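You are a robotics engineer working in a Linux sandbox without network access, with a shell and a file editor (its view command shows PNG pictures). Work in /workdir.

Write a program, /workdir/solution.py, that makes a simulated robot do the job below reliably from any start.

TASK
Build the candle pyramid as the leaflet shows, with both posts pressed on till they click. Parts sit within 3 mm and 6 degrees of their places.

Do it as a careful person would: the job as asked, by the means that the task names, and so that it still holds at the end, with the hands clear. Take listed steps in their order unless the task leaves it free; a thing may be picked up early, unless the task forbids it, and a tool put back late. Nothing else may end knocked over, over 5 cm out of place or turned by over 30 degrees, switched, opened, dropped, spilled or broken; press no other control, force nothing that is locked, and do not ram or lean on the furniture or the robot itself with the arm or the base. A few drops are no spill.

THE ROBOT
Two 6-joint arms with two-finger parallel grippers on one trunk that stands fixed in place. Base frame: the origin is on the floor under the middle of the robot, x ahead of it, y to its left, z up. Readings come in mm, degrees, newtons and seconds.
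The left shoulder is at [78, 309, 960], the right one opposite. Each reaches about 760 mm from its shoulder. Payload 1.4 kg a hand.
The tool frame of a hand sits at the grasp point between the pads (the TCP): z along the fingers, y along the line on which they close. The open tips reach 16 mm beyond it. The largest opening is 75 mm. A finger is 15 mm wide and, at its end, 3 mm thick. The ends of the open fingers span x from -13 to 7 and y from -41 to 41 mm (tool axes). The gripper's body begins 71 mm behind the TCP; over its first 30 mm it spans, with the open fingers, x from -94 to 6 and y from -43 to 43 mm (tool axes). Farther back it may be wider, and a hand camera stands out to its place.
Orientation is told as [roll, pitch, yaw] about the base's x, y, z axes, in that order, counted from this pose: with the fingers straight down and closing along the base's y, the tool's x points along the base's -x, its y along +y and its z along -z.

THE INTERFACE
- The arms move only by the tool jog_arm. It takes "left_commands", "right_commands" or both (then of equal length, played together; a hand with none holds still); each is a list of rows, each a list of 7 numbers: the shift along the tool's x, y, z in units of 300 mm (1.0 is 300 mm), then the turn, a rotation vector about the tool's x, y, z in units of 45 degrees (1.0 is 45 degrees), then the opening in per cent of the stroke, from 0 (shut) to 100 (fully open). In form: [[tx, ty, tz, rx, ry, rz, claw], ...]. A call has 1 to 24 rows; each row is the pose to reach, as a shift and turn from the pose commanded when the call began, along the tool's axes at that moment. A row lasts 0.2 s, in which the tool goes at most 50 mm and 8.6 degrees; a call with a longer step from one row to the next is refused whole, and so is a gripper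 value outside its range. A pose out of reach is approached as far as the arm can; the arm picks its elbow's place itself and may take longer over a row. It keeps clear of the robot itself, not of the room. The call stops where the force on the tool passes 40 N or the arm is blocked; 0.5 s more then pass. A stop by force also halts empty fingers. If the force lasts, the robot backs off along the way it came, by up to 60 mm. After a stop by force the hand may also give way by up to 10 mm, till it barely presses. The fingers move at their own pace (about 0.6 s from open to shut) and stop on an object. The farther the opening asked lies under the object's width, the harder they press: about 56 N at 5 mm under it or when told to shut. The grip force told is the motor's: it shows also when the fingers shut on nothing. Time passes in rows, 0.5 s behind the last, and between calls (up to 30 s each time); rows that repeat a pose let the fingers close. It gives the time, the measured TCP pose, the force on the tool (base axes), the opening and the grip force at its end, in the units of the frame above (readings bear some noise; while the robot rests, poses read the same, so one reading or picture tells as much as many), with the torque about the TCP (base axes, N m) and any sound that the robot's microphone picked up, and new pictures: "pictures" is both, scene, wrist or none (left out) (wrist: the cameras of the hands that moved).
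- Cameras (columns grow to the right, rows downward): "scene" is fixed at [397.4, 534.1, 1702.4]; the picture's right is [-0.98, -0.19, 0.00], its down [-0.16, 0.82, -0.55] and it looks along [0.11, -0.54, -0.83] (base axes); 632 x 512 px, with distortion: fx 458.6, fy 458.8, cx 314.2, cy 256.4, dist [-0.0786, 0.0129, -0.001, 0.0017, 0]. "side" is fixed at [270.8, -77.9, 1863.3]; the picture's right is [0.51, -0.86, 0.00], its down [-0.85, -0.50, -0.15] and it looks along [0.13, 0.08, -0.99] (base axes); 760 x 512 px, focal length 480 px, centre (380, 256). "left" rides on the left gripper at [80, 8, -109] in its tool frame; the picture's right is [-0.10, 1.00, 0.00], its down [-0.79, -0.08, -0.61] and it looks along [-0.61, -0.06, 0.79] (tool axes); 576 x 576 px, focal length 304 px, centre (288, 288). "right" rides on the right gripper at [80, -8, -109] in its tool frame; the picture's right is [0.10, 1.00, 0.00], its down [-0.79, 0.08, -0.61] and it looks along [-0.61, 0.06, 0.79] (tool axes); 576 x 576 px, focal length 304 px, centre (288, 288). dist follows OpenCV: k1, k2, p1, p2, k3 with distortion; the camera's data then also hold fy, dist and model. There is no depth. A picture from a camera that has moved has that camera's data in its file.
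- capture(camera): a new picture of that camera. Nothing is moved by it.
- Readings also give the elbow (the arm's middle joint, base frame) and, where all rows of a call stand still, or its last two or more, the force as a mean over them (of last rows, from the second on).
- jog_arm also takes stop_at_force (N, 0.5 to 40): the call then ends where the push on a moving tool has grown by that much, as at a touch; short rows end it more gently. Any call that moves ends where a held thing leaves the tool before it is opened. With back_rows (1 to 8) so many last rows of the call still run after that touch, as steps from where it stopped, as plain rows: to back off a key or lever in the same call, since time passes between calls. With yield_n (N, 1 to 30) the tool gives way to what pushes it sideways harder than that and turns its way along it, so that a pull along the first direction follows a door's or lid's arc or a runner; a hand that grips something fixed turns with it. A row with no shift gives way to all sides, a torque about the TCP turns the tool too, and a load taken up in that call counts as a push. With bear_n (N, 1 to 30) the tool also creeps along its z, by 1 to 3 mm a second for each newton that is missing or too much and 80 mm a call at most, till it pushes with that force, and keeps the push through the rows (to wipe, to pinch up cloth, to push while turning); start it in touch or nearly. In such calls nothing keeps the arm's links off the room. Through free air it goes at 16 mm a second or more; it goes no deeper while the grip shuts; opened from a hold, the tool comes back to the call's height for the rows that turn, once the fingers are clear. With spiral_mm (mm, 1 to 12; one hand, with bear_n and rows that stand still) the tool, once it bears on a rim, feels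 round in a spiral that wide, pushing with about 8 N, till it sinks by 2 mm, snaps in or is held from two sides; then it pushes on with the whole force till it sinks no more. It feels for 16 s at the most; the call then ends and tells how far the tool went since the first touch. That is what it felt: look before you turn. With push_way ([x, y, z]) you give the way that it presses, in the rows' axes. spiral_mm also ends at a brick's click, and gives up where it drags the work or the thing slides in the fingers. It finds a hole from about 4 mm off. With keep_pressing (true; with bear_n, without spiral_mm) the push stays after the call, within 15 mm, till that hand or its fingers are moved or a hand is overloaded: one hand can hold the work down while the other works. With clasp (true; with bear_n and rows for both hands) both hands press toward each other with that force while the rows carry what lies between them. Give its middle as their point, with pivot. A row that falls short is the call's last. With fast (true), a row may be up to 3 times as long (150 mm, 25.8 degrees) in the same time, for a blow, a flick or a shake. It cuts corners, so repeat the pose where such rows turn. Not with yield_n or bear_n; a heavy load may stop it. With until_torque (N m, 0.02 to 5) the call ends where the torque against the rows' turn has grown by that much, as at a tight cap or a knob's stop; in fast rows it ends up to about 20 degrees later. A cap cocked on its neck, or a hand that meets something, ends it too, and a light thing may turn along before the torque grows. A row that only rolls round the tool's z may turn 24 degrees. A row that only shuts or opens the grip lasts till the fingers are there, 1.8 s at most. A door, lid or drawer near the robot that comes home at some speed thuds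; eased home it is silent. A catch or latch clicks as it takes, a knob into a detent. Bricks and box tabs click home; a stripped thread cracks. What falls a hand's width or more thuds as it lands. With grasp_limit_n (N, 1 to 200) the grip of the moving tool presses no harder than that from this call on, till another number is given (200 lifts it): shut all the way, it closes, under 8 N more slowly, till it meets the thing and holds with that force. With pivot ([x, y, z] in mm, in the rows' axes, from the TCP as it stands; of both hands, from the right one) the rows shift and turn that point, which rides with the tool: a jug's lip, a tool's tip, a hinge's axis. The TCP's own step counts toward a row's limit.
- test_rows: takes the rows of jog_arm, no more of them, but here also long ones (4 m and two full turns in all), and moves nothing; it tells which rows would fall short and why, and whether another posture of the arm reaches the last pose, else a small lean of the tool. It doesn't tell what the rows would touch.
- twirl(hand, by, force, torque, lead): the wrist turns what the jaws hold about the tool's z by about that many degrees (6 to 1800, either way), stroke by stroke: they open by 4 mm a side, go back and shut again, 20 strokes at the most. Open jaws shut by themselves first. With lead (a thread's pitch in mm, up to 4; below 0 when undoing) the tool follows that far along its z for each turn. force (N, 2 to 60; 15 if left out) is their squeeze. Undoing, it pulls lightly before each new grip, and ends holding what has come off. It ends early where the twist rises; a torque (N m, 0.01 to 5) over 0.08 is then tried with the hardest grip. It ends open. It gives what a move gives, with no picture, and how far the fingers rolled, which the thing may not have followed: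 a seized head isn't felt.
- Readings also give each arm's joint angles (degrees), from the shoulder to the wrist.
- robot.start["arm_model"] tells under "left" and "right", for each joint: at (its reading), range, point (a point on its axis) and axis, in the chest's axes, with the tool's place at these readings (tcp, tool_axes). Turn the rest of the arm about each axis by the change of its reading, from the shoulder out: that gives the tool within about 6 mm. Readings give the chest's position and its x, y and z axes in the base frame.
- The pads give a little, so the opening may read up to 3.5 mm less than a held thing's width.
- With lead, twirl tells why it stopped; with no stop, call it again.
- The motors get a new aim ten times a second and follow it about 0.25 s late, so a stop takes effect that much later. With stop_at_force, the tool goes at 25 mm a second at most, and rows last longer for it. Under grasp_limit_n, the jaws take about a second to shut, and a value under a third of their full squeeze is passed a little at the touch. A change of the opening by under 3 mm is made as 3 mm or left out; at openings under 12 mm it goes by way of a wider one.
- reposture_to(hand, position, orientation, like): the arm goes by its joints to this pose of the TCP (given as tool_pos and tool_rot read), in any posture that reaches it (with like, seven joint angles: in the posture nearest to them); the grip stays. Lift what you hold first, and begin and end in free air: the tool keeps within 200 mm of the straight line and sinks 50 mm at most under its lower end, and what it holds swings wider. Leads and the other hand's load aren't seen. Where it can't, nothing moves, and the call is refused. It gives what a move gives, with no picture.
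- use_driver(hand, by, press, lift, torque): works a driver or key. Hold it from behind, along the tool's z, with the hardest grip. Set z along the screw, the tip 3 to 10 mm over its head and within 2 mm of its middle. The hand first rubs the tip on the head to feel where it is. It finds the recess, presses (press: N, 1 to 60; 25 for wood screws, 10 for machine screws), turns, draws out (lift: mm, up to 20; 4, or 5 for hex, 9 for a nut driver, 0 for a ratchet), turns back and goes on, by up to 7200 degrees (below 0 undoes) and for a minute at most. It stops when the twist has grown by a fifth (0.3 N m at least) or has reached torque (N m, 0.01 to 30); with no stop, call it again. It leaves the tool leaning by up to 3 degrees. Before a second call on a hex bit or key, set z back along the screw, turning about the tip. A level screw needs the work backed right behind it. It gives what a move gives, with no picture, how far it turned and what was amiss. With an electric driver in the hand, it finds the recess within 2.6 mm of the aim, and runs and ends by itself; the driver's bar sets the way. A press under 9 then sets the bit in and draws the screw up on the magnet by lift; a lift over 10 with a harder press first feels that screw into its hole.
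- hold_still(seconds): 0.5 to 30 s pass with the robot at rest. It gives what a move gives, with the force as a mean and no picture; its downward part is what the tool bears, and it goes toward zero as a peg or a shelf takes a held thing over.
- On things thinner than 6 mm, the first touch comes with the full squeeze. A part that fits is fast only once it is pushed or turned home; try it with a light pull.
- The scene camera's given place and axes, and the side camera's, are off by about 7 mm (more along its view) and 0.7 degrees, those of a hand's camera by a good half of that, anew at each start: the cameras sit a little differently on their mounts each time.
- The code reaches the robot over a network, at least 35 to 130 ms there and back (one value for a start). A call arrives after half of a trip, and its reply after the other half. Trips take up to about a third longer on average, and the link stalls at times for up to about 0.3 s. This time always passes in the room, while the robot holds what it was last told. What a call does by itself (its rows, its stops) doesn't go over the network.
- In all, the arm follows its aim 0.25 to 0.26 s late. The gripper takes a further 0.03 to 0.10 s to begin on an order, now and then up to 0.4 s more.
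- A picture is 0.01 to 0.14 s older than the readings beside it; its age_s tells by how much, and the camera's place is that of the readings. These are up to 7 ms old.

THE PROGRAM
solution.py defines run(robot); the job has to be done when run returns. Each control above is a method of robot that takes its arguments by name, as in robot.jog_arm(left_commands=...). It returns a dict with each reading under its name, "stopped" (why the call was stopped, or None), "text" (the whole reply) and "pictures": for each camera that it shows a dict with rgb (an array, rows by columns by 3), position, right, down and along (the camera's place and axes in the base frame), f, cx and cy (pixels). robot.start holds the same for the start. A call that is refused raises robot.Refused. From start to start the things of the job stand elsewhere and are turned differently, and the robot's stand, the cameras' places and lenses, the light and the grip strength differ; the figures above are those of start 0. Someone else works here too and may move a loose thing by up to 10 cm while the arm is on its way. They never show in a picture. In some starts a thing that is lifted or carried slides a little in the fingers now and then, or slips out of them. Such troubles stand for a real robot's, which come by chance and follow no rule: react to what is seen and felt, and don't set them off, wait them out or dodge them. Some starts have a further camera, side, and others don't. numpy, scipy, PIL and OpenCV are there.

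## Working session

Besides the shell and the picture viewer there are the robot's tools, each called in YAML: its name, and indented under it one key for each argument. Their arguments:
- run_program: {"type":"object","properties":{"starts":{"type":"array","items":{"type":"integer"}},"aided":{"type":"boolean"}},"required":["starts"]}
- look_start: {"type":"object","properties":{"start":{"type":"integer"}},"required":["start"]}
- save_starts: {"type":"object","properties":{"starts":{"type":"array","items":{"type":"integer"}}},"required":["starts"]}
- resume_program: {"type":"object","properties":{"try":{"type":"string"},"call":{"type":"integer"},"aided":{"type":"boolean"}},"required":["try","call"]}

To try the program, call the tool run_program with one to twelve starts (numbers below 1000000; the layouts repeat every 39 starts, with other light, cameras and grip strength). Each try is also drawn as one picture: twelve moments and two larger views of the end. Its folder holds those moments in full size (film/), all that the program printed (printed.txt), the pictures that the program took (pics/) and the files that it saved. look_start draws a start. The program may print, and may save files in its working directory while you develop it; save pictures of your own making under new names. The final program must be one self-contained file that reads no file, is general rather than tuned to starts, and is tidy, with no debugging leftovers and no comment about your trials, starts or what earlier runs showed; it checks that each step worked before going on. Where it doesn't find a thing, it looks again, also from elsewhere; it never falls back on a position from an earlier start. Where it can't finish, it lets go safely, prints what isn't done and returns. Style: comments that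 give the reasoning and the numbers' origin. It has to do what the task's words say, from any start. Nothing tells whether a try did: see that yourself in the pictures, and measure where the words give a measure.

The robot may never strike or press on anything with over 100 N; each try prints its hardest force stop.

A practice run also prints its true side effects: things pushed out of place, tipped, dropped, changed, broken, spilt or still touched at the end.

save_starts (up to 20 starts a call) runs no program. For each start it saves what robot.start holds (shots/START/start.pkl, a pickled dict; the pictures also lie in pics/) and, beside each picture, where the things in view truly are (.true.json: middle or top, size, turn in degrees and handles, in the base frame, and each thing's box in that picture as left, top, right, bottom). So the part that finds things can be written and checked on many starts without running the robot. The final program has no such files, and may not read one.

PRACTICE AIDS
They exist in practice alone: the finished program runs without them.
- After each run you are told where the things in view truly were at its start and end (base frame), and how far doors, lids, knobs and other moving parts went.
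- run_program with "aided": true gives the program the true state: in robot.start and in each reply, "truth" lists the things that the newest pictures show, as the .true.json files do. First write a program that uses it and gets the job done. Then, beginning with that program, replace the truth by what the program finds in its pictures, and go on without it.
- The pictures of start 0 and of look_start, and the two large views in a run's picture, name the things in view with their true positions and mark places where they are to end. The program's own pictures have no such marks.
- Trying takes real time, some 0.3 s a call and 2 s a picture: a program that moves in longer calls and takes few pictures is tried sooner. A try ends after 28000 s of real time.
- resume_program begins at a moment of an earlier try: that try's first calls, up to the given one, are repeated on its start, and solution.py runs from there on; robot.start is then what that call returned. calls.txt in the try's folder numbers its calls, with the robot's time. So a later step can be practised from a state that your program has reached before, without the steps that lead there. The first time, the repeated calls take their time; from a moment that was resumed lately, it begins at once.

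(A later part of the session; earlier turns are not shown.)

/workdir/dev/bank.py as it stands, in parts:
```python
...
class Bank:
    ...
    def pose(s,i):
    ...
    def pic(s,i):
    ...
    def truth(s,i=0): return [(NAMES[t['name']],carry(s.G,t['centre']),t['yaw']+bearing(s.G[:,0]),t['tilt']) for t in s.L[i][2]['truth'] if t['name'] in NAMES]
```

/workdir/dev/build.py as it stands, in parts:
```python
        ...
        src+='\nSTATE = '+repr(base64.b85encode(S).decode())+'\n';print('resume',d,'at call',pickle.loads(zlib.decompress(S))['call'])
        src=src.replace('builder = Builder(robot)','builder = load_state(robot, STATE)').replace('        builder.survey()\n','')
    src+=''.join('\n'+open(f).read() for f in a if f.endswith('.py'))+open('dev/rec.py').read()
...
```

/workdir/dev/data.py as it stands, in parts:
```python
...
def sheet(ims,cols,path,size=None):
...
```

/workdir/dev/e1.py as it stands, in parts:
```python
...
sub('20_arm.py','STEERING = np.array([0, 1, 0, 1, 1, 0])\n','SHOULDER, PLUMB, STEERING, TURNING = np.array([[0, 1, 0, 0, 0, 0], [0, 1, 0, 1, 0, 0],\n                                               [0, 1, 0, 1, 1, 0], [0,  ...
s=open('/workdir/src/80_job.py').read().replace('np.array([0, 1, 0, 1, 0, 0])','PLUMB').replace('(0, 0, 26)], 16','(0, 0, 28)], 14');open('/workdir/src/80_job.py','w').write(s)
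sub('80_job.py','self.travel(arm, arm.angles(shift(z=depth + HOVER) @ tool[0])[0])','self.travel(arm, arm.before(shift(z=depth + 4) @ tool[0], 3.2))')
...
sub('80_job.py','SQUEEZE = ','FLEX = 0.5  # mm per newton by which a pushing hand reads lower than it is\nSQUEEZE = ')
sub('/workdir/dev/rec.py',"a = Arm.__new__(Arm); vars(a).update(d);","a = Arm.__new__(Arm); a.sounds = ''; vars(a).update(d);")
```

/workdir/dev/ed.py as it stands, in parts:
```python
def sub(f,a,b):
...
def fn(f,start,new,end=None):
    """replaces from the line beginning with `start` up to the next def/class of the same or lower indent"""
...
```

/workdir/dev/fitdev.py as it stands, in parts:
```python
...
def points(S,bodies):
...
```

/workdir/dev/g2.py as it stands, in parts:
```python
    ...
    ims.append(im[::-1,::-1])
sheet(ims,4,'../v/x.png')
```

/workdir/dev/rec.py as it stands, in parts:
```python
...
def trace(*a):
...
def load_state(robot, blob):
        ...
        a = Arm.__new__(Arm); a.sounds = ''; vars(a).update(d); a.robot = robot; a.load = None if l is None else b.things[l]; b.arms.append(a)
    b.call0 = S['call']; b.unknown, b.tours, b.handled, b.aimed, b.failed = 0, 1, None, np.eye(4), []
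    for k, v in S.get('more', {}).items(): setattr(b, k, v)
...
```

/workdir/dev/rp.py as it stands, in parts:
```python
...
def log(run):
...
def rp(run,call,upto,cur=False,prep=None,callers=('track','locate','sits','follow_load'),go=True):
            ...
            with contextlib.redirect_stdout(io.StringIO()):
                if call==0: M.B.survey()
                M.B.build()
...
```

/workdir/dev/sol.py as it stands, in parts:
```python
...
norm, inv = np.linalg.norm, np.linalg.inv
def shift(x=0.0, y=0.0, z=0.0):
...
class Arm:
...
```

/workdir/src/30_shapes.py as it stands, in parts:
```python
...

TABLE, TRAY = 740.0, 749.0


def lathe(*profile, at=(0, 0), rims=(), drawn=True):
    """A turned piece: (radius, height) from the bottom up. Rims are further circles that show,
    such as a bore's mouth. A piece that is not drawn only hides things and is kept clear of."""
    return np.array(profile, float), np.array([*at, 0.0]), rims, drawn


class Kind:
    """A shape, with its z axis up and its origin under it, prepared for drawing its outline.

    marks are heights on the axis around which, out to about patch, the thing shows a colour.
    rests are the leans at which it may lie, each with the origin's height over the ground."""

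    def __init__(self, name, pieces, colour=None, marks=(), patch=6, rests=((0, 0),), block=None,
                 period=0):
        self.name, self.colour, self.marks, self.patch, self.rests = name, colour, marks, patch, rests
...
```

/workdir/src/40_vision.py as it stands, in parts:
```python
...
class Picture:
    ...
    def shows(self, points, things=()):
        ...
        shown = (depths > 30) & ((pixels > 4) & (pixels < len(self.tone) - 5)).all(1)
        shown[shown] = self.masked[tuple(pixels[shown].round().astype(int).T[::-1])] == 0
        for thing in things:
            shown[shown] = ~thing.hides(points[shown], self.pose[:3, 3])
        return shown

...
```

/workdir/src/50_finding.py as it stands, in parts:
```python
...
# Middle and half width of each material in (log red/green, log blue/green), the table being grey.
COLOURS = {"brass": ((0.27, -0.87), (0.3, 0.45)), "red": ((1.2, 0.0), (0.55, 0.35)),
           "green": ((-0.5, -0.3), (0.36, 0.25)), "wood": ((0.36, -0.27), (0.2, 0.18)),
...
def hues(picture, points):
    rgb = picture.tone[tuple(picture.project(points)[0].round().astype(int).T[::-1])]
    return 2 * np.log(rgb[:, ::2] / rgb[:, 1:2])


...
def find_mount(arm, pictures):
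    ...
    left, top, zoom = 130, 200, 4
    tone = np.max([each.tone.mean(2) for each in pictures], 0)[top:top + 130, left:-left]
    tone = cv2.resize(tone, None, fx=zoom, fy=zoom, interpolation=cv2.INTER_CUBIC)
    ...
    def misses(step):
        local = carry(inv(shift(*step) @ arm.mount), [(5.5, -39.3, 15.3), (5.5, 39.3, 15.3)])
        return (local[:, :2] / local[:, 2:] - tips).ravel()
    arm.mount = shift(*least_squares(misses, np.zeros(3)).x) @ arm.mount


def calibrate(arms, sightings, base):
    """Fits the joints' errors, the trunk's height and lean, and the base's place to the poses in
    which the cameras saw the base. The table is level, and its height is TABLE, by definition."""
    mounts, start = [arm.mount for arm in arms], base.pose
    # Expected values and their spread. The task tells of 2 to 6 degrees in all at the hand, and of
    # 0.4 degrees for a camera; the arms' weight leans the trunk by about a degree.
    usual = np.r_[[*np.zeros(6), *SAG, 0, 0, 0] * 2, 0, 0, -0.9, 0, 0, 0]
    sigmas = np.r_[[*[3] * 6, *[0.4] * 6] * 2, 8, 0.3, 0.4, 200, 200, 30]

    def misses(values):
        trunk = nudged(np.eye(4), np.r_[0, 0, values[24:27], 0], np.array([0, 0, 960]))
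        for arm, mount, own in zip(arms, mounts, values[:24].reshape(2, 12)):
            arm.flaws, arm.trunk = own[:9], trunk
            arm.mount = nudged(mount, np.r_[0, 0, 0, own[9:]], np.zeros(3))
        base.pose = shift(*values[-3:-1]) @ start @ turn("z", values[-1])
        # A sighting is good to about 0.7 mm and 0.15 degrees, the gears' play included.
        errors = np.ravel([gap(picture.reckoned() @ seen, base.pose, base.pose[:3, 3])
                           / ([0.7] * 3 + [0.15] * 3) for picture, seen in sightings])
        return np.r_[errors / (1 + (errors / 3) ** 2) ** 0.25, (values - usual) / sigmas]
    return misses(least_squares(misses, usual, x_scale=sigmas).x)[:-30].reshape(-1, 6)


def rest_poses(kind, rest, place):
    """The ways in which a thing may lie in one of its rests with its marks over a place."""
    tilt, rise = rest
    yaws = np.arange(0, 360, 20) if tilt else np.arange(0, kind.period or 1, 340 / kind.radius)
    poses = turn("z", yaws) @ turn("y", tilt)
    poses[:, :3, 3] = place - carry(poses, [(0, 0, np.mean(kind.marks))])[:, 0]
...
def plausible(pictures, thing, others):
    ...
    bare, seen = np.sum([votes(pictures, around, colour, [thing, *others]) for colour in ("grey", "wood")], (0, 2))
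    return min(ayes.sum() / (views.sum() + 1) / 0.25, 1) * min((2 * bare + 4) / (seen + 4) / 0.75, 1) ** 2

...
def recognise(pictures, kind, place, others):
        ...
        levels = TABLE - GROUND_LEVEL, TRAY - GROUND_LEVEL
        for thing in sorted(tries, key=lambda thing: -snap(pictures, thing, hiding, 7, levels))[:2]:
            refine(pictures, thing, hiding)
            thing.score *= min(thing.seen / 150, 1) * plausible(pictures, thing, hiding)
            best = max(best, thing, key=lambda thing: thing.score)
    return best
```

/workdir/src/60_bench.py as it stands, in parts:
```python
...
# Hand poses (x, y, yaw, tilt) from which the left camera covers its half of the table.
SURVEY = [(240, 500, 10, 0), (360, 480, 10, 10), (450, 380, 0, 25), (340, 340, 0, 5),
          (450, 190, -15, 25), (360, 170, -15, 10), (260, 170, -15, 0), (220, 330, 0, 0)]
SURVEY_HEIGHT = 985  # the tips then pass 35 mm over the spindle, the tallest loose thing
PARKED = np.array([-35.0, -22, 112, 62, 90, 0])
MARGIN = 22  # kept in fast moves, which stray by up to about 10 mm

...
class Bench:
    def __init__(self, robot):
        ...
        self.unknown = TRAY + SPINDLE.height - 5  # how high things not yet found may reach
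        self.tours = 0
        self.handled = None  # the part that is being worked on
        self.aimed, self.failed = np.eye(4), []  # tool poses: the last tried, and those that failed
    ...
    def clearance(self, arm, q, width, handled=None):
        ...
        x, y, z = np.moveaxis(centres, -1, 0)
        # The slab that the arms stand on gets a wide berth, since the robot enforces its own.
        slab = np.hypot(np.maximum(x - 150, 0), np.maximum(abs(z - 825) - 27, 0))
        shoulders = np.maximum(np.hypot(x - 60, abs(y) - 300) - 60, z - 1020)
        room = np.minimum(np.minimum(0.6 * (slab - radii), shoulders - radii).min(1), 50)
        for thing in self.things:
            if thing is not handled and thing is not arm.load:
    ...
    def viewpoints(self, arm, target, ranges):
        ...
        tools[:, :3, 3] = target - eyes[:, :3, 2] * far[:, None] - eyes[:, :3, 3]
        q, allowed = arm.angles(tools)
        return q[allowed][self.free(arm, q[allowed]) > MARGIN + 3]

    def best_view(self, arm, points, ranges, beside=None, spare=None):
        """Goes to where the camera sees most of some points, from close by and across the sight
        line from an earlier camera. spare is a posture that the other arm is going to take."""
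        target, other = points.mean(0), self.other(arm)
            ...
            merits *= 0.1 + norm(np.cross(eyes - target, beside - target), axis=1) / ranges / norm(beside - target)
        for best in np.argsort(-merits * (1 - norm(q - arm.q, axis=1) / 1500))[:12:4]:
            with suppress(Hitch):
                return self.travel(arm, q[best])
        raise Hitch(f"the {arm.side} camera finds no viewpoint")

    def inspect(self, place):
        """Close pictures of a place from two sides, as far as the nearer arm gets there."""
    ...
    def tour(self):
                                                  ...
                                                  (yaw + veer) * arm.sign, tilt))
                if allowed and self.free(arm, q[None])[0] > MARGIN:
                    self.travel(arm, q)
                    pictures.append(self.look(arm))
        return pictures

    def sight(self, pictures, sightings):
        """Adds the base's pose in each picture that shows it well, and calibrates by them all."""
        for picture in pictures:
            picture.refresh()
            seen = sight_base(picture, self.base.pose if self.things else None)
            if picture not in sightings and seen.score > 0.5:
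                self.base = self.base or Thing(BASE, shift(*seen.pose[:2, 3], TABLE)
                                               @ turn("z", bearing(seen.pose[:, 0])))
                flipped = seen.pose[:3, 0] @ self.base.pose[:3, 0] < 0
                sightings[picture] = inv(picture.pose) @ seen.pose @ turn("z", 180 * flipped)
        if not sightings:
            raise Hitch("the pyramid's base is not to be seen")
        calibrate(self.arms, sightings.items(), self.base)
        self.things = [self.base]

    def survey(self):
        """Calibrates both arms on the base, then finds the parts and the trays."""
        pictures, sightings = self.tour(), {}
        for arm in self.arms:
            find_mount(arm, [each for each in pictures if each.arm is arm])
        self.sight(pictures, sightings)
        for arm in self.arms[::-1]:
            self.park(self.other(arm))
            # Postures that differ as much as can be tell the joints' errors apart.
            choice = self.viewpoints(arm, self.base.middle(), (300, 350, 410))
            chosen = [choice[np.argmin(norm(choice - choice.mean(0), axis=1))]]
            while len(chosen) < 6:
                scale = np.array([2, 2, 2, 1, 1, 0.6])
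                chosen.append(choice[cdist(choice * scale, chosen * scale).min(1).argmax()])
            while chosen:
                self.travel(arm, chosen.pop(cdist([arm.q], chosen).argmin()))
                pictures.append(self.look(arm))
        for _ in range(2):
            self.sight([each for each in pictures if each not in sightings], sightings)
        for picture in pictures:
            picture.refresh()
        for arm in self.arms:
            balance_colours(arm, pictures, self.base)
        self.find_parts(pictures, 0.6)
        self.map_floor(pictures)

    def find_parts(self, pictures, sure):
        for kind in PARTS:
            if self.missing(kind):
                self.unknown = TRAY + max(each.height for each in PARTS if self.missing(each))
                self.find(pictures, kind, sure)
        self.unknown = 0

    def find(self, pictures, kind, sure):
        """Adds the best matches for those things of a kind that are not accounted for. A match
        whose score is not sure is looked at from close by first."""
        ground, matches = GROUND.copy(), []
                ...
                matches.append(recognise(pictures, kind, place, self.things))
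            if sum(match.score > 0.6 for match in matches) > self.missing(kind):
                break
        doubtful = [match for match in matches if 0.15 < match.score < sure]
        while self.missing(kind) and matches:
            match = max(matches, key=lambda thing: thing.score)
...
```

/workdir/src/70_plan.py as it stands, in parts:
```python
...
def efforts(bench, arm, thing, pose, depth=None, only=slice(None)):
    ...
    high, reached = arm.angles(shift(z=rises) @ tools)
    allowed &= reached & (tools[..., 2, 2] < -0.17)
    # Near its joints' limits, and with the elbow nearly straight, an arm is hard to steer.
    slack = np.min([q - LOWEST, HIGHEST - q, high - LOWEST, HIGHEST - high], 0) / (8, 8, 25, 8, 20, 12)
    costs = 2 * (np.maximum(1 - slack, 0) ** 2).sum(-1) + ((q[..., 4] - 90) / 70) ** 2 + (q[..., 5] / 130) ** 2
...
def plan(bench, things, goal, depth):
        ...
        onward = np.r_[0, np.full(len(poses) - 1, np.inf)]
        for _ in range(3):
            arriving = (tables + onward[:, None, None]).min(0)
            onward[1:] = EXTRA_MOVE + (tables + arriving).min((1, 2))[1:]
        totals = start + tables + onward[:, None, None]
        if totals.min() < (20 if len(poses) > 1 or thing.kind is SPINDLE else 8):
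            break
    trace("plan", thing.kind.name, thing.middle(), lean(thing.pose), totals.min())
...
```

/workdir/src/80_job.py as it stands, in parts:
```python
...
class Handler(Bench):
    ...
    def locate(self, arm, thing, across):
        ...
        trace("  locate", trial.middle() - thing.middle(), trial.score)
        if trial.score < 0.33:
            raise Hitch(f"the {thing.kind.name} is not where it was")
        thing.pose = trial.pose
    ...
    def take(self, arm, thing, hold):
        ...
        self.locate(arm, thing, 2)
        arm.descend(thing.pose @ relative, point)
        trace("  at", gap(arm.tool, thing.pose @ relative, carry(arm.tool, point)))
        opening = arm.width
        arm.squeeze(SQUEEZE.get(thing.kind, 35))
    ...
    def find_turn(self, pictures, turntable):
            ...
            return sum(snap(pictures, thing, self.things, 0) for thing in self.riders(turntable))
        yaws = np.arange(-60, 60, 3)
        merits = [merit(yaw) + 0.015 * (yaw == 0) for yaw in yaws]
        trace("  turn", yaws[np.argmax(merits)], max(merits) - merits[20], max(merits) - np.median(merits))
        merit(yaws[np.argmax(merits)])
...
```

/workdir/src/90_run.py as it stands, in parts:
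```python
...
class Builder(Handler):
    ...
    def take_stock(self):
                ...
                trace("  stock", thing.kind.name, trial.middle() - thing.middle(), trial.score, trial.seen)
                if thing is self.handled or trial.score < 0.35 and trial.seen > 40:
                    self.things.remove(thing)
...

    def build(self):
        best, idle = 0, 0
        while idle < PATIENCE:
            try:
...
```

```bash
cd /workdir/dev && cat > h2.py <<'E'
from bank import *
for st in (81,84,94,97,110,115,116):
    K=Bank(f'027_start{st}');G=K.G;N=[];T=[]
    for a in K.B.arms:
        x,y,yaw,tilt=np.transpose(list(product((220,300,400,500),(0,150,300,420),(-60,-30,0,30),(-20,0,20,40))))
        q,ok=a.angles(hand_pose((x,y*a.sign,790),yaw*a.sign,tilt));q=q[ok]
        N.append(links(a.sign,q)[2][:,:3,3]);T.append(a.links(q)[2][:,:3,3])
    D=[carry(inv(G),t)-n for t,n in zip(T,N)]
    n,t=np.concatenate(N),np.concatenate(T)
    f=least_squares(lambda v:(carry(shift(v[0],v[1])@turn('z',v[2]),n)-t)[:,:2].ravel(),np.zeros(3)).x
    E=shift(f[0],f[1])@turn('z',f[2]);P=[(160,-350,857),(160,350,857)]
    print(st,'G',G[:2,3],'%.1f'%bearing(G[:,0]),'| true-nominal L',D[0].mean(0),D[0].std(0),'R',D[1].mean(0),D[1].std(0),'| slab x by G',carry(G,P)[:,0],'by fit',carry(E,P)[:,0], 'trunk',K.B.arms[0].trunk[:3,3])
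E
python h2.py
```

```text
81 G [-8.3 -1.8] -0.0 | true-nominal L [ 4.4  2.8 -0.4] [1.9 4.2 2.1] R [ 2.9 -4.   0.3] [2.7 5.4 3.1] | slab x by G [151.6 151.7] by fit [154.2 156.3] trunk [23.9 -2.2 -1. ]
84 G [-12.    1.4] -1.4 | true-nominal L [ 2.6  2.6 -0.5] [1.4 2.5 2.1] R [ 5.7 -4.1 -4.6] [4.2 8.6 5.8] | slab x by G [139.4 156.5] by fit [144.4 159.8] trunk [13.1  5.2 -6.3]
94 G [-0.5 -3.2] 2.0 | true-nominal L [ 3.2  4.2 -1.7] [2.4 5.6 3.6] R [ 2.4  1.6 -0.4] [1.7 5.4 3. ] | slab x by G [171.7 147. ] by fit [173.8 150.3] trunk [15.6  4.2 -4.3]
97 G [-3.   3.6] -1.5 | true-nominal L [ 0.1 -0.8  0.8] [1.1 1.2 1.7] R [ 2.3 -3.7 -2.1] [2.3 6.5 3.3] | slab x by G [147.8 166.1] by fit [150.  166.2] trunk [19.8  1.2 -2.8]
110 G [ 1.9 -4.4] -1.3 | true-nominal L [2.4 0.4 1.5] [3.5 5.2 3.4] R [ 1.  -0.2 -1.2] [3.2 3.7 2.5] | slab x by G [153.9 169.7] by fit [152.9 174. ] trunk [12.1 -0.1 -3.2]
115 G [-0.1  2.7] 1.4 | true-nominal L [ 0.6  0.8 -4.5] [3.3 5.9 4.3] R [ 2.5  0.6 -0. ] [3.5 4.5 3. ] | slab x by G [168.6 151.1] by fit [172.7 149.9] trunk [ 9.9 -0.7 -4.7]
116 G [-3.5 -1.8] 0.7 | true-nominal L [ 2.7  2.5 -1.2] [2.5 3.9 2.7] R [-0.3 -1.3  0.2] [1.5 2.8 2.3] | slab x by G [160.9 152. ] by fit [160.8 154.5] trunk [18.9 -4.9 -3.1]
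```

```bash
cd /workdir/dev && python build.py lib && time python g1.py
```

```text
81 53 [0 rank 8 d3 sc 0.63 pl 1.00 lean 1] [54 rank 5 d5 sc 0.32 pl 0.57 lean 53] [0 rank 7 d11 sc 0.56 pl 1.00 lean 2] [0 rank 1 d2 sc 0.63 pl 1.00 lean 1]
84 42 [0 rank 7 d3 sc 0.53 pl 1.00 lean 1] [0 rank 1 d2 sc 0.56 pl 1.00 lean 1] [115 rank 5 d2 sc 0.63 pl 1.00 lean 120] [54 rank 9 d2 sc 0.31 pl 1.00 lean 119]
94 54 [0 rank 8 d3 sc 0.60 pl 1.00 lean 1] [0 rank 7 d12 sc 0.61 pl 1.00 lean 0] [0 rank 6 d5 sc 0.63 pl 1.00 lean 1] [0 rank 9 d3 sc 0.53 pl 1.00 lean 1]
97 41 [0 rank 4 d11 sc 0.66 pl 1.00 lean 1] [0 rank 3 d4 sc 0.67 pl 1.00 lean 0] [54 rank 8 d3 sc 0.17 pl 0.33 lean 55] [54 rank 2 d8 sc 0.66 pl 1.00 lean 54]
110 47 [54 rank 6 d4 sc 0.66 pl 1.00 lean 54] [0 rank 4 d4 sc 0.68 pl 1.00 lean 1] [0 rank 2 d3 sc 0.62 pl 1.00 lean 1] [0 rank 1 d4 sc 0.64 pl 1.00 lean 1]
115 34 [0 rank 2 d5 sc 0.60 pl 1.00 lean 2] [0 rank 4 d10 sc 0.63 pl 1.00 lean 2] [0 rank 5 d2 sc 0.60 pl 1.00 lean 1] [0 rank 1 d4 sc 0.61 pl 1.00 lean 1]
116 35 [0 rank 2 d1 sc 0.51 pl 1.00 lean 2] [116 rank 4 d3 sc 0.42 pl 1.00 lean 117] [0 rank 1 d0 sc 0.55 pl 1.00 lean 2] [0 rank 0 d2 sc 0.52 pl 1.00 lean 1]
real	0m26.663s
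user	0m26.185s
sys	0m0.444s
```

View /workdir/v/x.png

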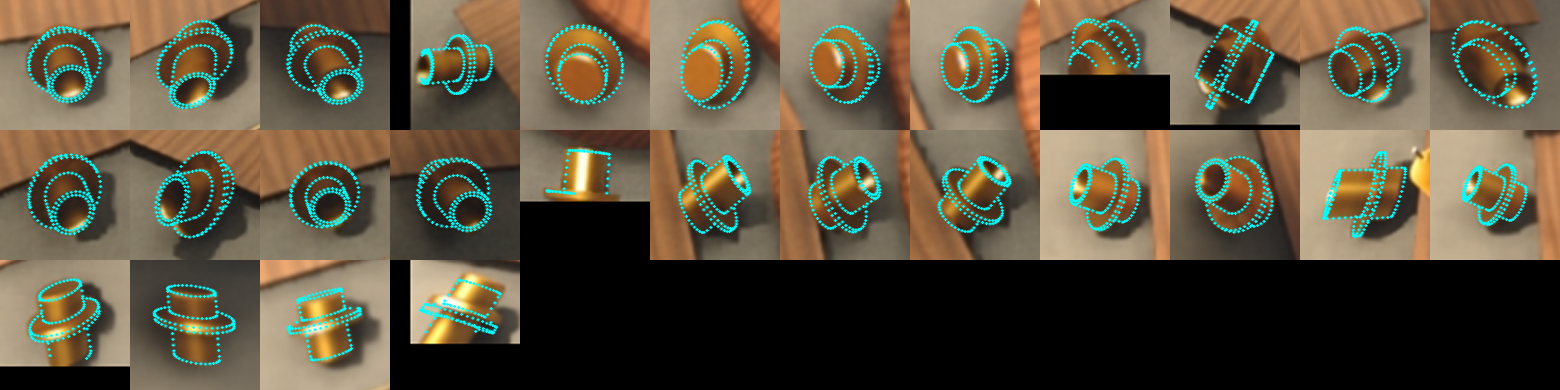

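```bash
cd /workdir && python - <<'E'
import glob,re,numpy as np
np.set_printoptions(precision=1,suppress=True)
V=lambda l:np.array(re.findall(r'\[(.*?)\]',l)[-1].split(),float)
A=[];L=[]
for f in sorted(glob.glob('runs/027*/trace.txt')):
    for l in open(f):
        w=l.split()
        if len(w)<2: continue
        if w[1]=='plan': k=w[2];ln=w[-2]
        if 'tilt' in w: t=w[3]
        if w[1]=='locate': L.append((k,float(ln)>10,float(w[-1]),np.linalg.norm(V(l))))
        if w[1]=='at':
            v=V(l);A.append(v)
            if np.linalg.norm(v[:3])>4: print(f[9:18],w[0],k,ln,t,v)
A=np.array(A);print(len(A),A.mean(0),A.std(0))
for k in ('cup','singer','candle','turntable','post'):
    for ly in (0,1):
        s=[x[2:] for x in L if x[0]==k and x[1]==ly]
        if s: print(k,ly,len(s),(np.percentile(s,(0,10,50,90,100),axis=0).T*[[100],[1]]).round(1).tolist())
E
sed -n 1,200p runs/027_start116/trace.txt | grep -v "found\|stock" | sed -n 18,70p; tail -12 runs/027_start116/trace.txt
```

```text
start110/ 110 cup 0.61 28.00 [-1.8 -2.4 -3.1  0.   1.3  1.2]
start110/ 327 singer 89.71 60.00 [-4.  -0.7 -5.8 -0.5  1.   0.5]
start110/ 401 candle 0.30 24.00 [-2.6 -2.5 -4.1 -0.7  0.7  0.3]
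start115/ 124 cup 0.73 52.00 [-0.5 -3.4 -4.4 -0.5  0.4 -0.1]
start115/ 161 cup 1.20 16.00 [-2.4  0.3 -3.7 -0.8  0.3 -1.9]
start116/ 275 cup 115.61 92.00 [-2.9 -1.  -2.7 -0.5  1.9  1.2]
start116/ 338 cup 0.80 8.00 [-1.6  5.3 -3.3  0.7  0.6 -0.9]
start94/t 313 cup 0.30 28.00 [-3.4 -3.9 -4.6 -1.   1.4  0. ]
start97/t 163 cup 54.05 20.00 [-5.5 -1.7 -7.6  0.5  0.8  0.4]
start97/t 278 cup 0.78 24.00 [-2.8  2.4 -5.  -0.1  0.7 -0.6]
50 [-1.  -0.3 -1.1 -0.   0.4 -0.1] [1.7 1.4 2.2 0.4 0.6 0.7]
cup 0 45 [[1.0, 35.0, 50.0, 63.6, 72.0], [0.3, 0.8, 1.7, 4.9, 6.9]]
cup 1 17 [[15.0, 25.8, 47.0, 61.2, 76.0], [0.2, 0.3, 0.9, 3.8, 5.2]]
singer 0 18 [[46.0, 46.0, 54.5, 67.6, 69.0], [0.5, 0.5, 1.3, 5.1, 5.7]]
singer 1 4 [[55.0, 56.2, 60.0, 65.2, 67.0], [0.2, 0.6, 1.4, 1.9, 2.1]]
candle 0 16 [[44.0, 46.5, 58.5, 67.0, 70.0], [0.3, 0.8, 1.4, 2.6, 3.2]]
turntable 0 8 [[51.0, 53.8, 61.0, 70.3, 71.0], [0.2, 0.4, 1.0, 2.3, 2.8]]
post 0 4 [[63.0, 63.6, 65.5, 68.8, 70.0], [0.6, 0.7, 1.0, 1.9, 2.2]]
140   relaxed [0.6 -0.5 -8.8 -0.4 -0.1 0.1]
145   track 0.56
145   sits cup [-0.4 -0.3 -0.3] 0.71 0.48 285
145 == cup call 145
145 plan cup [382.8 151.0 762.2] 0.53 0.98
145   right tilt 24.00 
151   locate [-2.3 -0.2 -0.2] 0.54
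154   locate [1.1 -1.2 -0.2] 0.48
155   at [-1.7 -0.4 -2.5 0.3 0.9 0.6]
156   width 18.20 19.20
163   track 0.57 0.51 [0.0 0.2 -0.2 -0.0 0.4 0.0]
163   look [-7.5 -0.7 42.8 2.5 1.1 1.1]
167   track 0.56 0.46 [-0.2 -0.1 -0.2 -0.6 0.8 0.0]
167   look [0.2 3.4 30.5 2.2 -0.2 0.6]
170   track 0.55 0.48 [-0.1 -0.1 -0.3 -0.5 0.6 0.0]
170   look [1.4 2.1 21.7 1.6 -0.2 0.3]
171   mouth [3.6 1.9 6.2 1.1 -0.6 0.1]
172   mouth [1.2 -1.0 1.6 0.6 0.2 0.0]
173   sunk [-1.4 -2.0 -1.0 0.2 0.8 -0.1]
174   again [-0.7 0.4 -8.6 0.6 0.9 0.2]
175   relaxed [-0.1 -0.3 -8.8 0.5 1.0 0.0]
180   track 0.56
180   sits cup [0.0 -0.2 -0.4] 1.23 0.48 277
180 == cup call 180
180 plan cup [416.5 273.6 762.6] 0.94 1.40
180   left tilt 32.00 
186   locate [-0.3 1.2 1.1] 0.46
189   locate [-0.8 -1.5 0.2] 0.42
190   at [0.3 0.7 0.1 0.9 -0.7 1.1]
191   width 18.50 19.20
198   track 0.56 0.44 [0.2 0.0 -0.3 0.7 0.1 -0.0]
198   look [-3.2 -5.7 47.8 -2.6 -1.0 -0.5]
202   track 0.57 0.40 [0.1 -0.2 -0.2 0.2 -0.0 -0.0]
202   look [-2.3 -5.2 38.4 -1.8 -1.0 -0.7]
205   track 0.57 0.49 [0.1 0.1 -0.1 0.5 -0.1 -0.0]
205   look [-1.9 -2.4 21.2 0.7 -0.5 -0.3]
206   mouth [1.5 -3.0 6.4 0.8 -1.2 0.0]
207   mouth [0.9 -0.5 2.3 1.5 -1.0 0.3]
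208   sunk [-0.4 0.7 -2.3 1.8 -0.6 0.1]
209   again [-0.8 -0.4 -7.7 1.9 -0.4 0.1]
210   relaxed [-0.7 -0.0 -7.9 2.0 -0.3 -0.0]
215   track 0.54
215   sits cup [-0.9 0.0 -0.7] 0.66 0.52 280
215 == cup call 215
215 plan cup [315.2 229.2 754.4] 115.83 9.02
215   left tilt 96.00 stop
220   locate [0.7 0.9 0.9] 0.49
223   locate [-0.5 -0.3 -0.0] 0.24
223 HITCH the cup is not where it was
259   track 0.61
265 == cup call 265
265 plan cup [314.8 228.1 755.5] 115.61 8.58
265   right tilt 92.00 stop
  File "solution.py", line 1684, in run
    builder.build()
    ~~~~~~~~~~~~~^^
  File "solution.py", line 1652, in build
    checkpoint(self, seat)
    ~~~~~~~~~~^^^^^^^^^^^^
  File "solution.py", line 1768, in checkpoint
    if late: raise TimeoutError('dev limit')
             ^^^^^^^^^^^^^^^^^^^^^^^^^^^^^^^
TimeoutError: dev limit

487 JUDGE worst 1.0 BAD pyramid candle off 287 tilt 0; BAD pyramid candle off 228 tilt 0; BAD pyramid candle off 169 tilt 0; BAD pyramid candle off 112 tilt 0; 2 turned post unseen; BAD cross bar off 315 tilt 0; BAD spindle off 372 tilt 1; BAD fan wheel off 416 tilt 0; BAD carol singer off 379 tilt 5; BAD carol singer off 304 tilt 0
```

```bash
cd /workdir/dev && cat > h3.py <<'E'
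from bank import *
S={'up':[],'ly':[],'tray':[],'candle':[]}
for st in (81,84,94,97,110,115,116):
    K=Bank(f'027_start{st}');P=[K.pic(i) for i in K.caps[:28]];others=[t for t in K.B.things if t.kind is not CUP]
    for k,m,yaw,tilt in K.truth():
        if k in(CUP,CANDLE):
            pts=m+np.random.randn(60,3)*(4.5 if k is CUP else (2,2,10))
            for p in nearest(P,m,[]):
                h=hues(p,pts[p.shows(pts)])-p.arm.grey;S['candle' if k is CANDLE else 'ly' if tilt else 'up'].append(h)
    pts=GROUND[K.B.floor==TRAY][::40]+(0,0,4.5)
    for p in P[:16]: S['tray'].append(hues(p,pts[p.shows(pts,K.B.things)])-p.arm.grey)
ims=[]
for k,v in S.items():
    v=np.concatenate(v);im=np.full((400,400,3),255,np.uint8);f=lambda h:(int(100+h[0]*200),int(80-h[1]*160))
    for h in v[:4000]: cv2.circle(im,f(h),1,(0,0,0),-1)
    for c,(m,w) in COLOURS.items(): cv2.ellipse(im,f(m),(int(w[0]*200),int(w[1]*160)),0,0,360,(0,0,255))
    cv2.putText(im,k,(5,390),0,.6,(255,0,0));ims.append(im);print(k,np.percentile(v,(10,50,90),axis=0).T.round(2).tolist())
sheet(ims,4,'../v/x.png')
E
python h3.py
```

```text
up [[-0.0, 0.27, 0.52], [-0.92, -0.64, -0.11]]
ly [[0.2, 0.37, 0.46], [-0.83, -0.54, -0.16]]
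tray [[0.15, 0.27, 0.32], [-0.3, -0.23, -0.11]]
candle [[0.29, 0.41, 0.52], [-1.12, -0.8, -0.5]]
```

View /workdir/v/x.png

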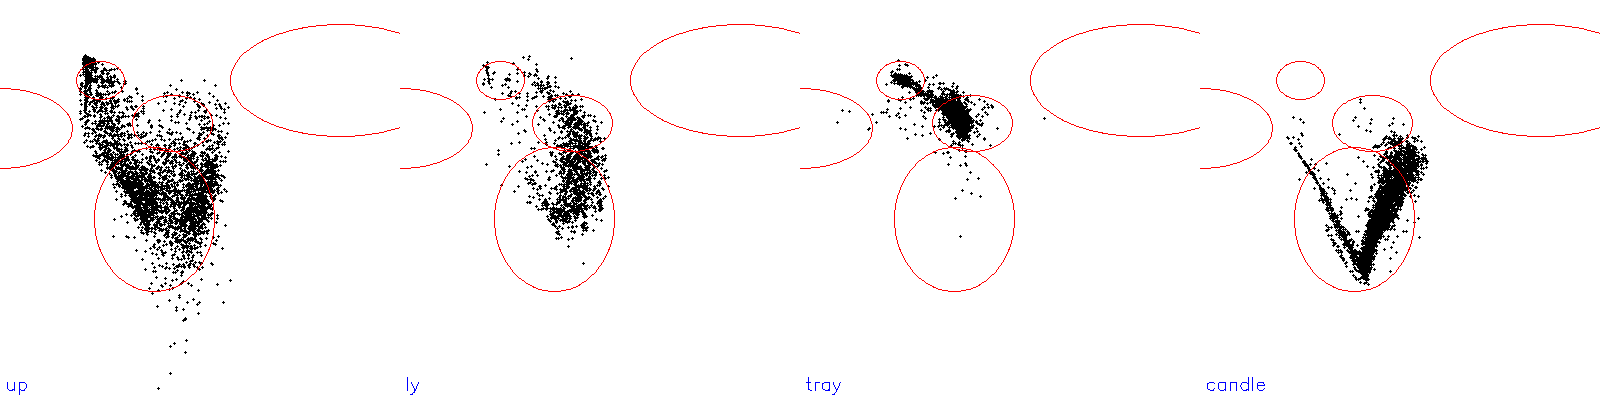

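```bash
cd /workdir/dev && cp -r ../src src_ctx6 && cat > h4.py <<'E'
from rp import *
def prep(M):
    bv=M.Bench.best_view
    def best_view(s,arm,points,ranges,beside=None,spare=None):
        q=s.viewpoints(arm,points.mean(0),ranges);o=s.other(arm)
        print('views',len(q),'spare',None if spare is None else (M.apart(M.spheres(arm,q,arm.width),M.spheres(o,spare,75))>22).sum(),arm.q,o.q,o.tool[:3,3],points.mean(0),s.free(arm,arm.q[None]),file=sys.stderr)
        return bv(s,arm,points,ranges,beside,spare)
    M.Bench.best_view=best_view
np.set_printoptions(precision=1,suppress=True,linewidth=200)
M=rp('027_start116',446,448,prep=prep);print('\n'.join(M.TRACE))
E
python h4.py
```

```text
430 == singer call 860
430 plan singer [489.9 -232.4 774.3] 0.62 0.41
430   right tilt 4.00 
435   locate [-0.4 -0.6 -0.0] 0.55
438   locate [0.5 0.3 -0.3] 0.50
439   at [-1.9 0.6 1.9 0.0 0.9 0.2]
440   width 17.80 18.20
447 HITCH the left camera finds no viewpointviews 284 spare 255 [-34.8 -22.2 111.6  61.9  89.9  -0.1] [20.1 50.6 61.6 65.3 93.5 65.2] [ 483.2 -110.1  848.7] [ 489.  -112.6  794.2] [50.]
```

```bash
cd /workdir/dev && cat > e2.py <<'E'
from ed import *
sub('30_shapes.py','''TABLE, TRAY = 740.0, 749.0
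''','''TABLE, TRAY = 740.0, 749.0
# The slab that the arms stand on overhangs the table. Its size is as test_rows tells it.
SLAB_FRONT, SLAB_LEVELS = 160.0, np.array([795.0, 857.0])


def slab_distance(points):
    x, _, z = np.moveaxis(points, -1, 0)
    return np.hypot(np.maximum(x - SLAB_FRONT, 0), z - np.clip(z, *SLAB_LEVELS))


def behind_slab(points, eyes, margin):
    """Which sight lines pass through the slab, or within a margin before it."""
    ways = eyes - points
    parts = np.clip((SLAB_LEVELS - points[..., 2:]) / (ways[..., 2:] + 1e-9), 0, 1)
    return (points[..., :1] + parts * ways[..., :1] < SLAB_FRONT + margin).any(-1) & (
        points[..., 2] < SLAB_LEVELS[1])
''')
sub('40_vision.py','''        shown[shown] = self.masked[tuple(pixels[shown].round().astype(int).T[::-1])] == 0
''','''        shown[shown] = self.masked[tuple(pixels[shown].round().astype(int).T[::-1])] == 0
        shown &= ~behind_slab(points, self.pose[:3, 3], 6)
''')
sub('50_finding.py','"brass": ((0.27, -0.87), (0.3, 0.45))','"brass": ((0.32, -0.88), (0.34, 0.5))')
sub('50_finding.py','''    rgb = picture.tone[tuple(picture.project(points)[0].round().astype(int).T[::-1])]
    return 2 * np.log(rgb[:, ::2] / rgb[:, 1:2])''','''    tones = picture.tone[tuple(picture.project(points)[0].round().astype(int).T[::-1])]
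    rgb = (tones / 1000) ** 2 - 3
    return np.log(rgb[:, ::2] / rgb[:, 1:2])''')
sub('50_finding.py','''    tone = np.max([each.tone.mean(2) for each in pictures], 0)[top:top + 130, left:-left]''','''    tone = np.max([each.tone[top:top + 130, left:-left].mean(2) for each in pictures], 0)''')
fn('50_finding.py','def calibrate(','''def calibrate(arms, sightings, base):
    """Fits the joints' errors, the trunk's pose and the base's place to the poses in which the
    cameras saw the base. The table is level, and its height is TABLE, by definition.
    Returns each sighting's misfit, in units of its expected error."""
    mounts, start = [arm.mount for arm in arms], base.pose
    # Expected values and their spread. The task tells of 2 to 6 degrees in all at the hand, and of
    # 0.4 degrees for a camera; the arms' weight leans the trunk by about a degree.
    usual = np.r_[[*np.zeros(6), *SAG, 0, 0, 0] * 2, 0, 0, 0, 0, -0.9, 0, 0, 0, 0]
    sigmas = np.r_[[*[3] * 6, *[0.4] * 6] * 2, 30, 30, 8, 0.3, 0.4, 3, 200, 200, 30]
    typical = angles(1, hand_pose(([250, 250, 450, 450], [100, 400, 100, 400], 790), 0, 10))

    def misses(values):
        trunk = nudged(np.eye(4), values[24:30], np.array([0, 0, 960]))
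        for arm, mount, own in zip(arms, mounts, values[:24].reshape(2, 12)):
            arm.flaws, arm.trunk = own[:9], trunk
            arm.mount = nudged(mount, np.r_[0, 0, 0, own[9:]], np.zeros(3))
        base.pose = shift(*values[-3:-1]) @ start @ turn("z", values[-1])
        # A sighting is good to about 0.7 mm and 0.15 degrees, the gears' play included.
        errors = np.ravel([gap(picture.reckoned() @ seen, base.pose, base.pose[:3, 3])
                           / ([0.7] * 3 + [0.15] * 3) for picture, seen in sightings])
        # The fingertips lie within some mm of their readings; this ties the frame to the robot's.
        strays = [(arm.links(typical)[2] - links(arm.sign, typical)[2])[:, :2, 3] for arm in arms]
        return np.r_[errors / (1 + (errors / 3) ** 2) ** 0.25, np.ravel(strays) / 8,
                     (values - usual) / sigmas]
    best = least_squares(misses, usual, x_scale=sigmas).x
    return norm(misses(best)[:6 * len(sightings)].reshape(-1, 6), axis=1) / np.sqrt(6)
''')
sub('50_finding.py','np.arange(0, 360, 20) if tilt','np.arange(0, 360, 15) if tilt')
sub('50_finding.py','(views.sum() + 1) / 0.25, 1)','(views.sum() + 1) / 0.2, 1)')
sub('50_finding.py','''levels))[:2]:
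            refine(pictures, thing, hiding)
            thing.score *= min(thing.seen / 150, 1) * plausible(pictures, thing, hiding)
            best = max(best, thing, key=lambda thing: thing.score)
''','''levels))[:3]:
            refine(pictures, thing, hiding)
            thing.score *= min(thing.seen / 150, 1) * plausible(pictures, thing, hiding)
            best = max(best, thing, key=lambda thing: thing.score)
        if best.score > 0.55 and not rest[0]:
            break
''')
# bench
sub('60_bench.py','''SURVEY = [(240, 500, 10, 0), (360, 480, 10, 10), (450, 380, 0, 25), (340, 340, 0, 5),
          (450, 190, -15, 25), (360, 170, -15, 10), (260, 170, -15, 0), (220, 330, 0, 0)]''',
'''SURVEY = [(250, 390, 60, 0), (350, 390, 15, 10), (450, 370, 5, 25), (340, 300, 0, 5),
          (450, 190, -15, 25), (360, 170, -15, 10), (265, 170, -60, 0), (250, 370, -60, 0)]''')
sub('60_bench.py','PARKED = np.array([-35.0, -22, 112, 62, 90, 0])','PARKED = np.array([-20.0, -22, 112, 62, 90, 0])')
sub('60_bench.py','''        self.tours = 0
''','''        self.wall, self.back = -510, np.inf  # the room's limits to the right and ahead
        self.tours = 0
''')
sub('60_bench.py','''        # The slab that the arms stand on gets a wide berth, since the robot enforces its own.
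        slab = np.hypot(np.maximum(x - 150, 0), np.maximum(abs(z - 825) - 27, 0))
        shoulders = np.maximum(np.hypot(x - 60, abs(y) - 300) - 60, z - 1020)
        room = np.minimum(np.minimum(0.6 * (slab - radii), shoulders - radii).min(1), 50)
''','''        # The robot guards the slab by its own readings, and by the aim, which leads by up to 9 mm.
        read = carry(links(arm.sign, q)[2] @ inv(arm.links(q)[2]), centres)
        slab = np.minimum(slab_distance(centres) - 4, slab_distance(read) - 9)
        shoulders = np.maximum(np.hypot(x - 60, abs(y) - 300) - 60, z - 1020)
        room = np.minimum((np.min([slab, shoulders, y - self.wall], 0) - radii).min(1), 50)
''')
sub('60_bench.py','''        q, allowed = arm.angles(tools)
        return q[allowed][self.free(arm, q[allowed]) > MARGIN + 3]
''','''        q, allowed = arm.angles(tools)
        allowed &= ~behind_slab(target, (tools @ arm.mount)[:, :3, 3], 25)
        # Behind the kit stands the leaflet, which leans back by 30 degrees.
        allowed &= (carry(tools, [(0, 0, 0), (-94, 0, -85)]) @ (1, 0, -0.58) < self.back - 0.58 * TABLE).all(1)
        return q[allowed][self.free(arm, q[allowed]) > MARGIN + 3]
''')
sub('60_bench.py','''        for best in np.argsort(-merits * (1 - norm(q - arm.q, axis=1) / 1500))[:12:4]:
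            with suppress(Hitch):
                return self.travel(arm, q[best])
''','''        q = q[np.argsort(-merits * (1 - norm(q - arm.q, axis=1) / 1500))]
        for _ in range(8):
            if len(q):
                with suppress(Hitch):
                    return self.travel(arm, q[0])
                q = q[norm(q - q[0], axis=1) > 30]
''')
sub('60_bench.py','''                if allowed and self.free(arm, q[None])[0] > MARGIN:
                    self.travel(arm, q)
                    pictures.append(self.look(arm))
''','''                with suppress(Hitch):
                    if allowed and self.free(arm, q[None])[0] > MARGIN:
                        self.travel(arm, q)
                        pictures.append(self.look(arm))
''')
fn('60_bench.py','    def sight(','''    def sight(self, pictures, sightings):
        """Adds the base's pose in each picture that shows it well, and calibrates by them all.
        Returns the arm of each sighting that agrees with the outcome."""
        for picture in pictures:
            picture.refresh()
            if self.base and not picture.shows(self.base.middle() + circle(70, 8)).any():
                continue
            seen = sight_base(picture, self.base.pose if self.things else None)
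            if seen.score > 0.5:
                self.base = self.base or Thing(BASE, shift(*seen.pose[:2, 3], TABLE)
                                               @ turn("z", bearing(seen.pose[:, 0])))
                flipped = seen.pose[:3, 0] @ self.base.pose[:3, 0] < 0
                sightings[picture] = inv(picture.pose) @ seen.pose @ turn("z", 180 * flipped)
        if not sightings:
            raise Hitch("the pyramid's base is not to be seen")
        misfits = calibrate(self.arms, sightings.items(), self.base)
        trace("sight", len(misfits), misfits, self.base.pose[:3, 3])
        self.things = [self.base]
        return [picture.arm for picture, misfit in zip(sightings, misfits) if misfit < 2]
''')
fn('60_bench.py','    def survey(','''    def survey(self):
        """Calibrates both arms on the base, then finds the parts and the trays."""
        self.things, self.base = [], None
        pictures, sightings = self.tour(), {}
        for arm in self.arms:
            find_mount(arm, [each for each in pictures if each.arm is arm])
        self.sight(pictures, sightings)
        self.wall = self.base.pose[1, 3] - WALL
        for arm in self.arms[::-1]:
            self.park(self.other(arm))
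            # Postures that differ as much as can be tell the joints' errors apart.
            choice = self.viewpoints(arm, self.base.middle(), (300, 350, 410))
            chosen = [choice[np.argmin(norm(choice - choice.mean(0), axis=1))]]
            while len(chosen) < 6:
                scale = np.array([2, 2, 2, 1, 1, 0.6])
                chosen.append(choice[cdist(choice * scale, chosen * scale).min(1).argmax()])
            while chosen:
                with suppress(Hitch):
                    self.travel(arm, chosen.pop(cdist([arm.q], chosen).argmin()))
                    pictures.append(self.look(arm))
        for _ in range(2):
            agreeing = self.sight([each for each in pictures if each not in sightings], sightings)
        if min(map(agreeing.count, self.arms)) < 5 or len(agreeing) < 0.8 * len(sightings):
            raise Hitch("the views of the base do not agree")
        for picture in pictures:
            picture.refresh()
        for arm in self.arms:
            balance_colours(arm, pictures, self.base)
        self.find_parts(pictures, 0.45)
        self.map_floor(pictures)
        self.back = max(thing.middle()[0] + thing.kind.radius for thing in self.things)
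''')
sub('60_bench.py','''MARGIN = 22''','''WALL = 615  # the bench stands in a corner; its wall is about 650 mm to the right of the base
MARGIN = 22''')
sub('60_bench.py','''        whose score is not sure is looked at from close by first."""''','''        that lies, or whose score is not sure, is looked at from close by first."""''')
sub('60_bench.py','''            if sum(match.score > 0.6 for match in matches) > self.missing(kind):
                break
        doubtful = [match for match in matches if 0.15 < match.score < sure]
''','''            if sum(match.score > 0.5 for match in matches) >= self.missing(kind):
                break
        matches.sort(key=lambda thing: -thing.score)
        doubtful = [match for match in matches if match.score > 0.15 and (
            match.score < sure or lean(match.pose) > 10)][:self.missing(kind) + 3]
''')
sub('50_finding.py','''    arm.mount = shift(*least_squares(misses, np.zeros(3)).x) @ arm.mount''','''    arm.mount = shift(*least_squares(misses, np.zeros(3)).x) @ arm.given_mount''')
sub('50_finding.py','''carry(inv(shift(*step) @ arm.mount), [''','''carry(inv(shift(*step) @ arm.given_mount), [''')
# plan
sub('70_plan.py','''    allowed &= reached & (tools[..., 2, 2] < -0.17)
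''','''    allowed &= reached & (tools[..., 2, 2] < -0.17)
    allowed &= ~behind_slab(pose[:3, 3], (shift(z=rises / 2) @ tools @ arm.mount)[..., :3, 3], 14)
''')
# job
sub('80_job.py','''        if trial.score < 0.33:
''','''        if trial.score < (0.22 if across > 3 else 0.12):  # the fingers hide much in a last look
''')
sub('80_job.py','''        arm.descend(thing.pose @ relative, point)
        trace("  at", gap(arm.tool, thing.pose @ relative, carry(arm.tool, point)))
''','''        for _ in range(3):
            arm.descend(thing.pose @ relative, point)
            trace("  at", gap(arm.tool, thing.pose @ relative, carry(arm.tool, point)))
            if norm(carry(arm.tool, point) - carry(thing.pose @ relative, point)) < 3:
                break
''')
sub('80_job.py','''        yaws = np.arange(-60, 60, 3)''','''        yaws = np.arange(-60, 60, 4)''')
sub('80_job.py','merits[20]','merits[15]')
sub('90_run.py','trial.score < 0.35 and','trial.score < 0.28 and')
sub('90_run.py','''    def build(self):
        best, idle = 0, 0
''','''    def prepare(self):
        for _ in range(3):
            try:
                return self.survey()
            except Hitch as hitch:
                print(f"Surveying again, as {hitch}.")
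                trace("HITCH", hitch)
                self.withdraw()
        raise Hitch("the arms could not be calibrated")

    def build(self):
        best, idle = 0, 0
''')
sub('90_run.py','builder.survey()','builder.prepare()')
sub('/workdir/dev/build.py',"builder.survey()","builder.prepare()")
sub('/workdir/dev/rec.py',"b.call0 = S['call'];","b.wall, b.back = b.base.pose[1, 3] - 615, np.inf; b.call0 = S['call'];")
sub('/workdir/dev/rp.py',"M.B.survey()","getattr(M.B,'prepare',M.B.survey)()")
E
python e2.py && python build.py lib && cat > h5.py <<'E'
from bank import *
K=Bank('027_start110');B=K.B;B.things=[B.base];B.wall=-510;B.unknown=TRAY+175;B.floor[:]=TRAY
raw=dict(rgb=np.zeros((576,576,3),np.uint8),f=304,cx=288,cy=288)
def cover(S):
    P=[]
    for arm in B.arms:
        B.other(arm).q=PARKED;B.other(arm).width=75;arm.width=75
        for x,y,yaw,tilt in S:
            q,ok=arm.angles(hand_pose((x,y*arm.sign,SURVEY_HEIGHT),yaw*arm.sign,tilt));arm.q=q
            if arm.sign<0: print(q.round(),ok,B.free(arm,q[None]))
            P.append(Picture(arm,raw,B.arms))
    g=np.stack(np.broadcast_arrays(*np.ogrid[150:740:2,-620:620:2],760),-1);pts=g.reshape(-1,3).astype(float)
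    n=sum(p.shows(pts)&(norm(pts-p.pose[:3,3],axis=1)<480) for p in P).reshape(g.shape[:2])
    im=np.array([(0,0,0),(0,0,255),(0,160,255),(0,220,0),(255,200,0),(255,255,255)],np.uint8)[np.minimum(n,5)]
    im[::25,::5]=90;im[::5,10::50]=90
    return im[::-1,::-1]
a=B.arms[1];a.q=PARKED;print(spheres(a,PARKED[None],75)[0][0].min(0),a.tool[:3,3])
old=[(240, 500, 10, 0), (360, 480, 10, 10), (450, 380, 0, 25), (340, 340, 0, 5),(450, 190, -15, 25), (360, 170, -15, 10), (260, 170, -15, 0), (220, 330, 0, 0)]
sheet([cover(old),cover(SURVEY)],2,'../v/x.png')
E
python h5.py
```

```text
[ -15.5 -449.3 1014. ] [ 273.2 -387.6 1029.6]
[-41.   7.  96.  75.  90. -32.] True [-66.1]
[-28.  18.  82.  69.  86. -19.] True [-44.]
[-11.  15.  88.  51.  84. -11.] True [44.]
[-6.  8. 95. 71. 89. -7.] True [44.5]
[18. 16. 86. 51. 90.  1.] True [44.]
[25. 13. 88. 67. 91.  8.] True [44.2]
[ 32.   2. 101.  75.  89.  15.] True [44.9]
[ -6. -14. 116.  77.  90.  -8.] True [44.9]
[-29.  -5. 108.  75.  90.  30.] True [15.1]
[-15.   7.  95.  66.  89.  -2.] True [41.4]
[-9. 14. 89. 51. 87. -5.] True [44.]
[ 2.  7. 95. 71. 89.  0.] True [44.5]
[18. 16. 86. 51. 90.  1.] True [44.]
[25. 13. 88. 67. 91.  8.] True [44.2]
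[ 38.   2. 101.  75.  89. -23.] True [44.9]
[ -7. -12. 114.  76.  90. -68.] True [40.7]
```

View /workdir/v/x.png

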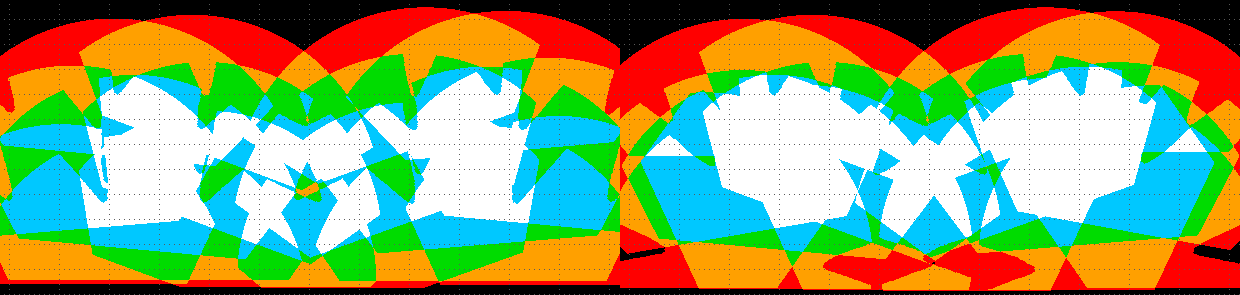

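```bash
cd /workdir/dev && sed -i '$d' h5.py && cat >> h5.py <<'E'
A=[(250,370,55,0),(350,390,15,10),(450,370,5,25),(450,190,-15,25),(360,170,-15,10),(280,170,-70,0),(240,170,-15,0),(240,350,-65,0),(290,330,0,0)]
C=[(250,370,55,0),(350,390,15,10),(460,370,5,28),(460,190,-15,28),(360,170,-15,10),(250,170,-75,0),(235,170,-10,0),(240,370,-70,0),(230,330,0,0)]
sheet([cover(A),cover(C)],2,'../v/x.png')
E
python h5.py
```

```text
[ -15.5 -449.3 1014. ] [ 273.2 -387.6 1029.6]
[-24.  -7. 110.  75.  90.  29.] True [35.]
[-15.   7.  95.  66.  89.  -2.] True [41.4]
[-9. 14. 89. 51. 87. -5.] True [44.]
[18. 16. 86. 51. 90.  1.] True [44.]
[25. 13. 88. 67. 91.  8.] True [44.2]
[ 38.   4.  99.  75.  89. -34.] True [44.9]
[ 34.  -2. 105.  75.  89.  18.] True [44.9]
[ -1. -16. 117.  77.  90. -67.] True [44.9]
[ -4.   1. 102.  75.  90.  -6.] True [44.9]
[-24.  -7. 110.  75.  90.  29.] True [35.]
[-15.   7.  95.  66.  89.  -2.] True [41.4]
[-9. 13. 90. 47. 87. -4.] True [44.]
[17. 15. 88. 47. 89.  1.] True [44.]
[25. 13. 88. 67. 91.  8.] True [44.2]
[ 42.  -1. 105.  75.  89. -34.] True [44.9]
[ 34.  -3. 106.  75.  89.  22.] True [44.9]
[ -6. -16. 117.  77.  90. -78.] True [34.2]
[ -6. -12. 114.  76.  90.  -7.] True [44.9]
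```

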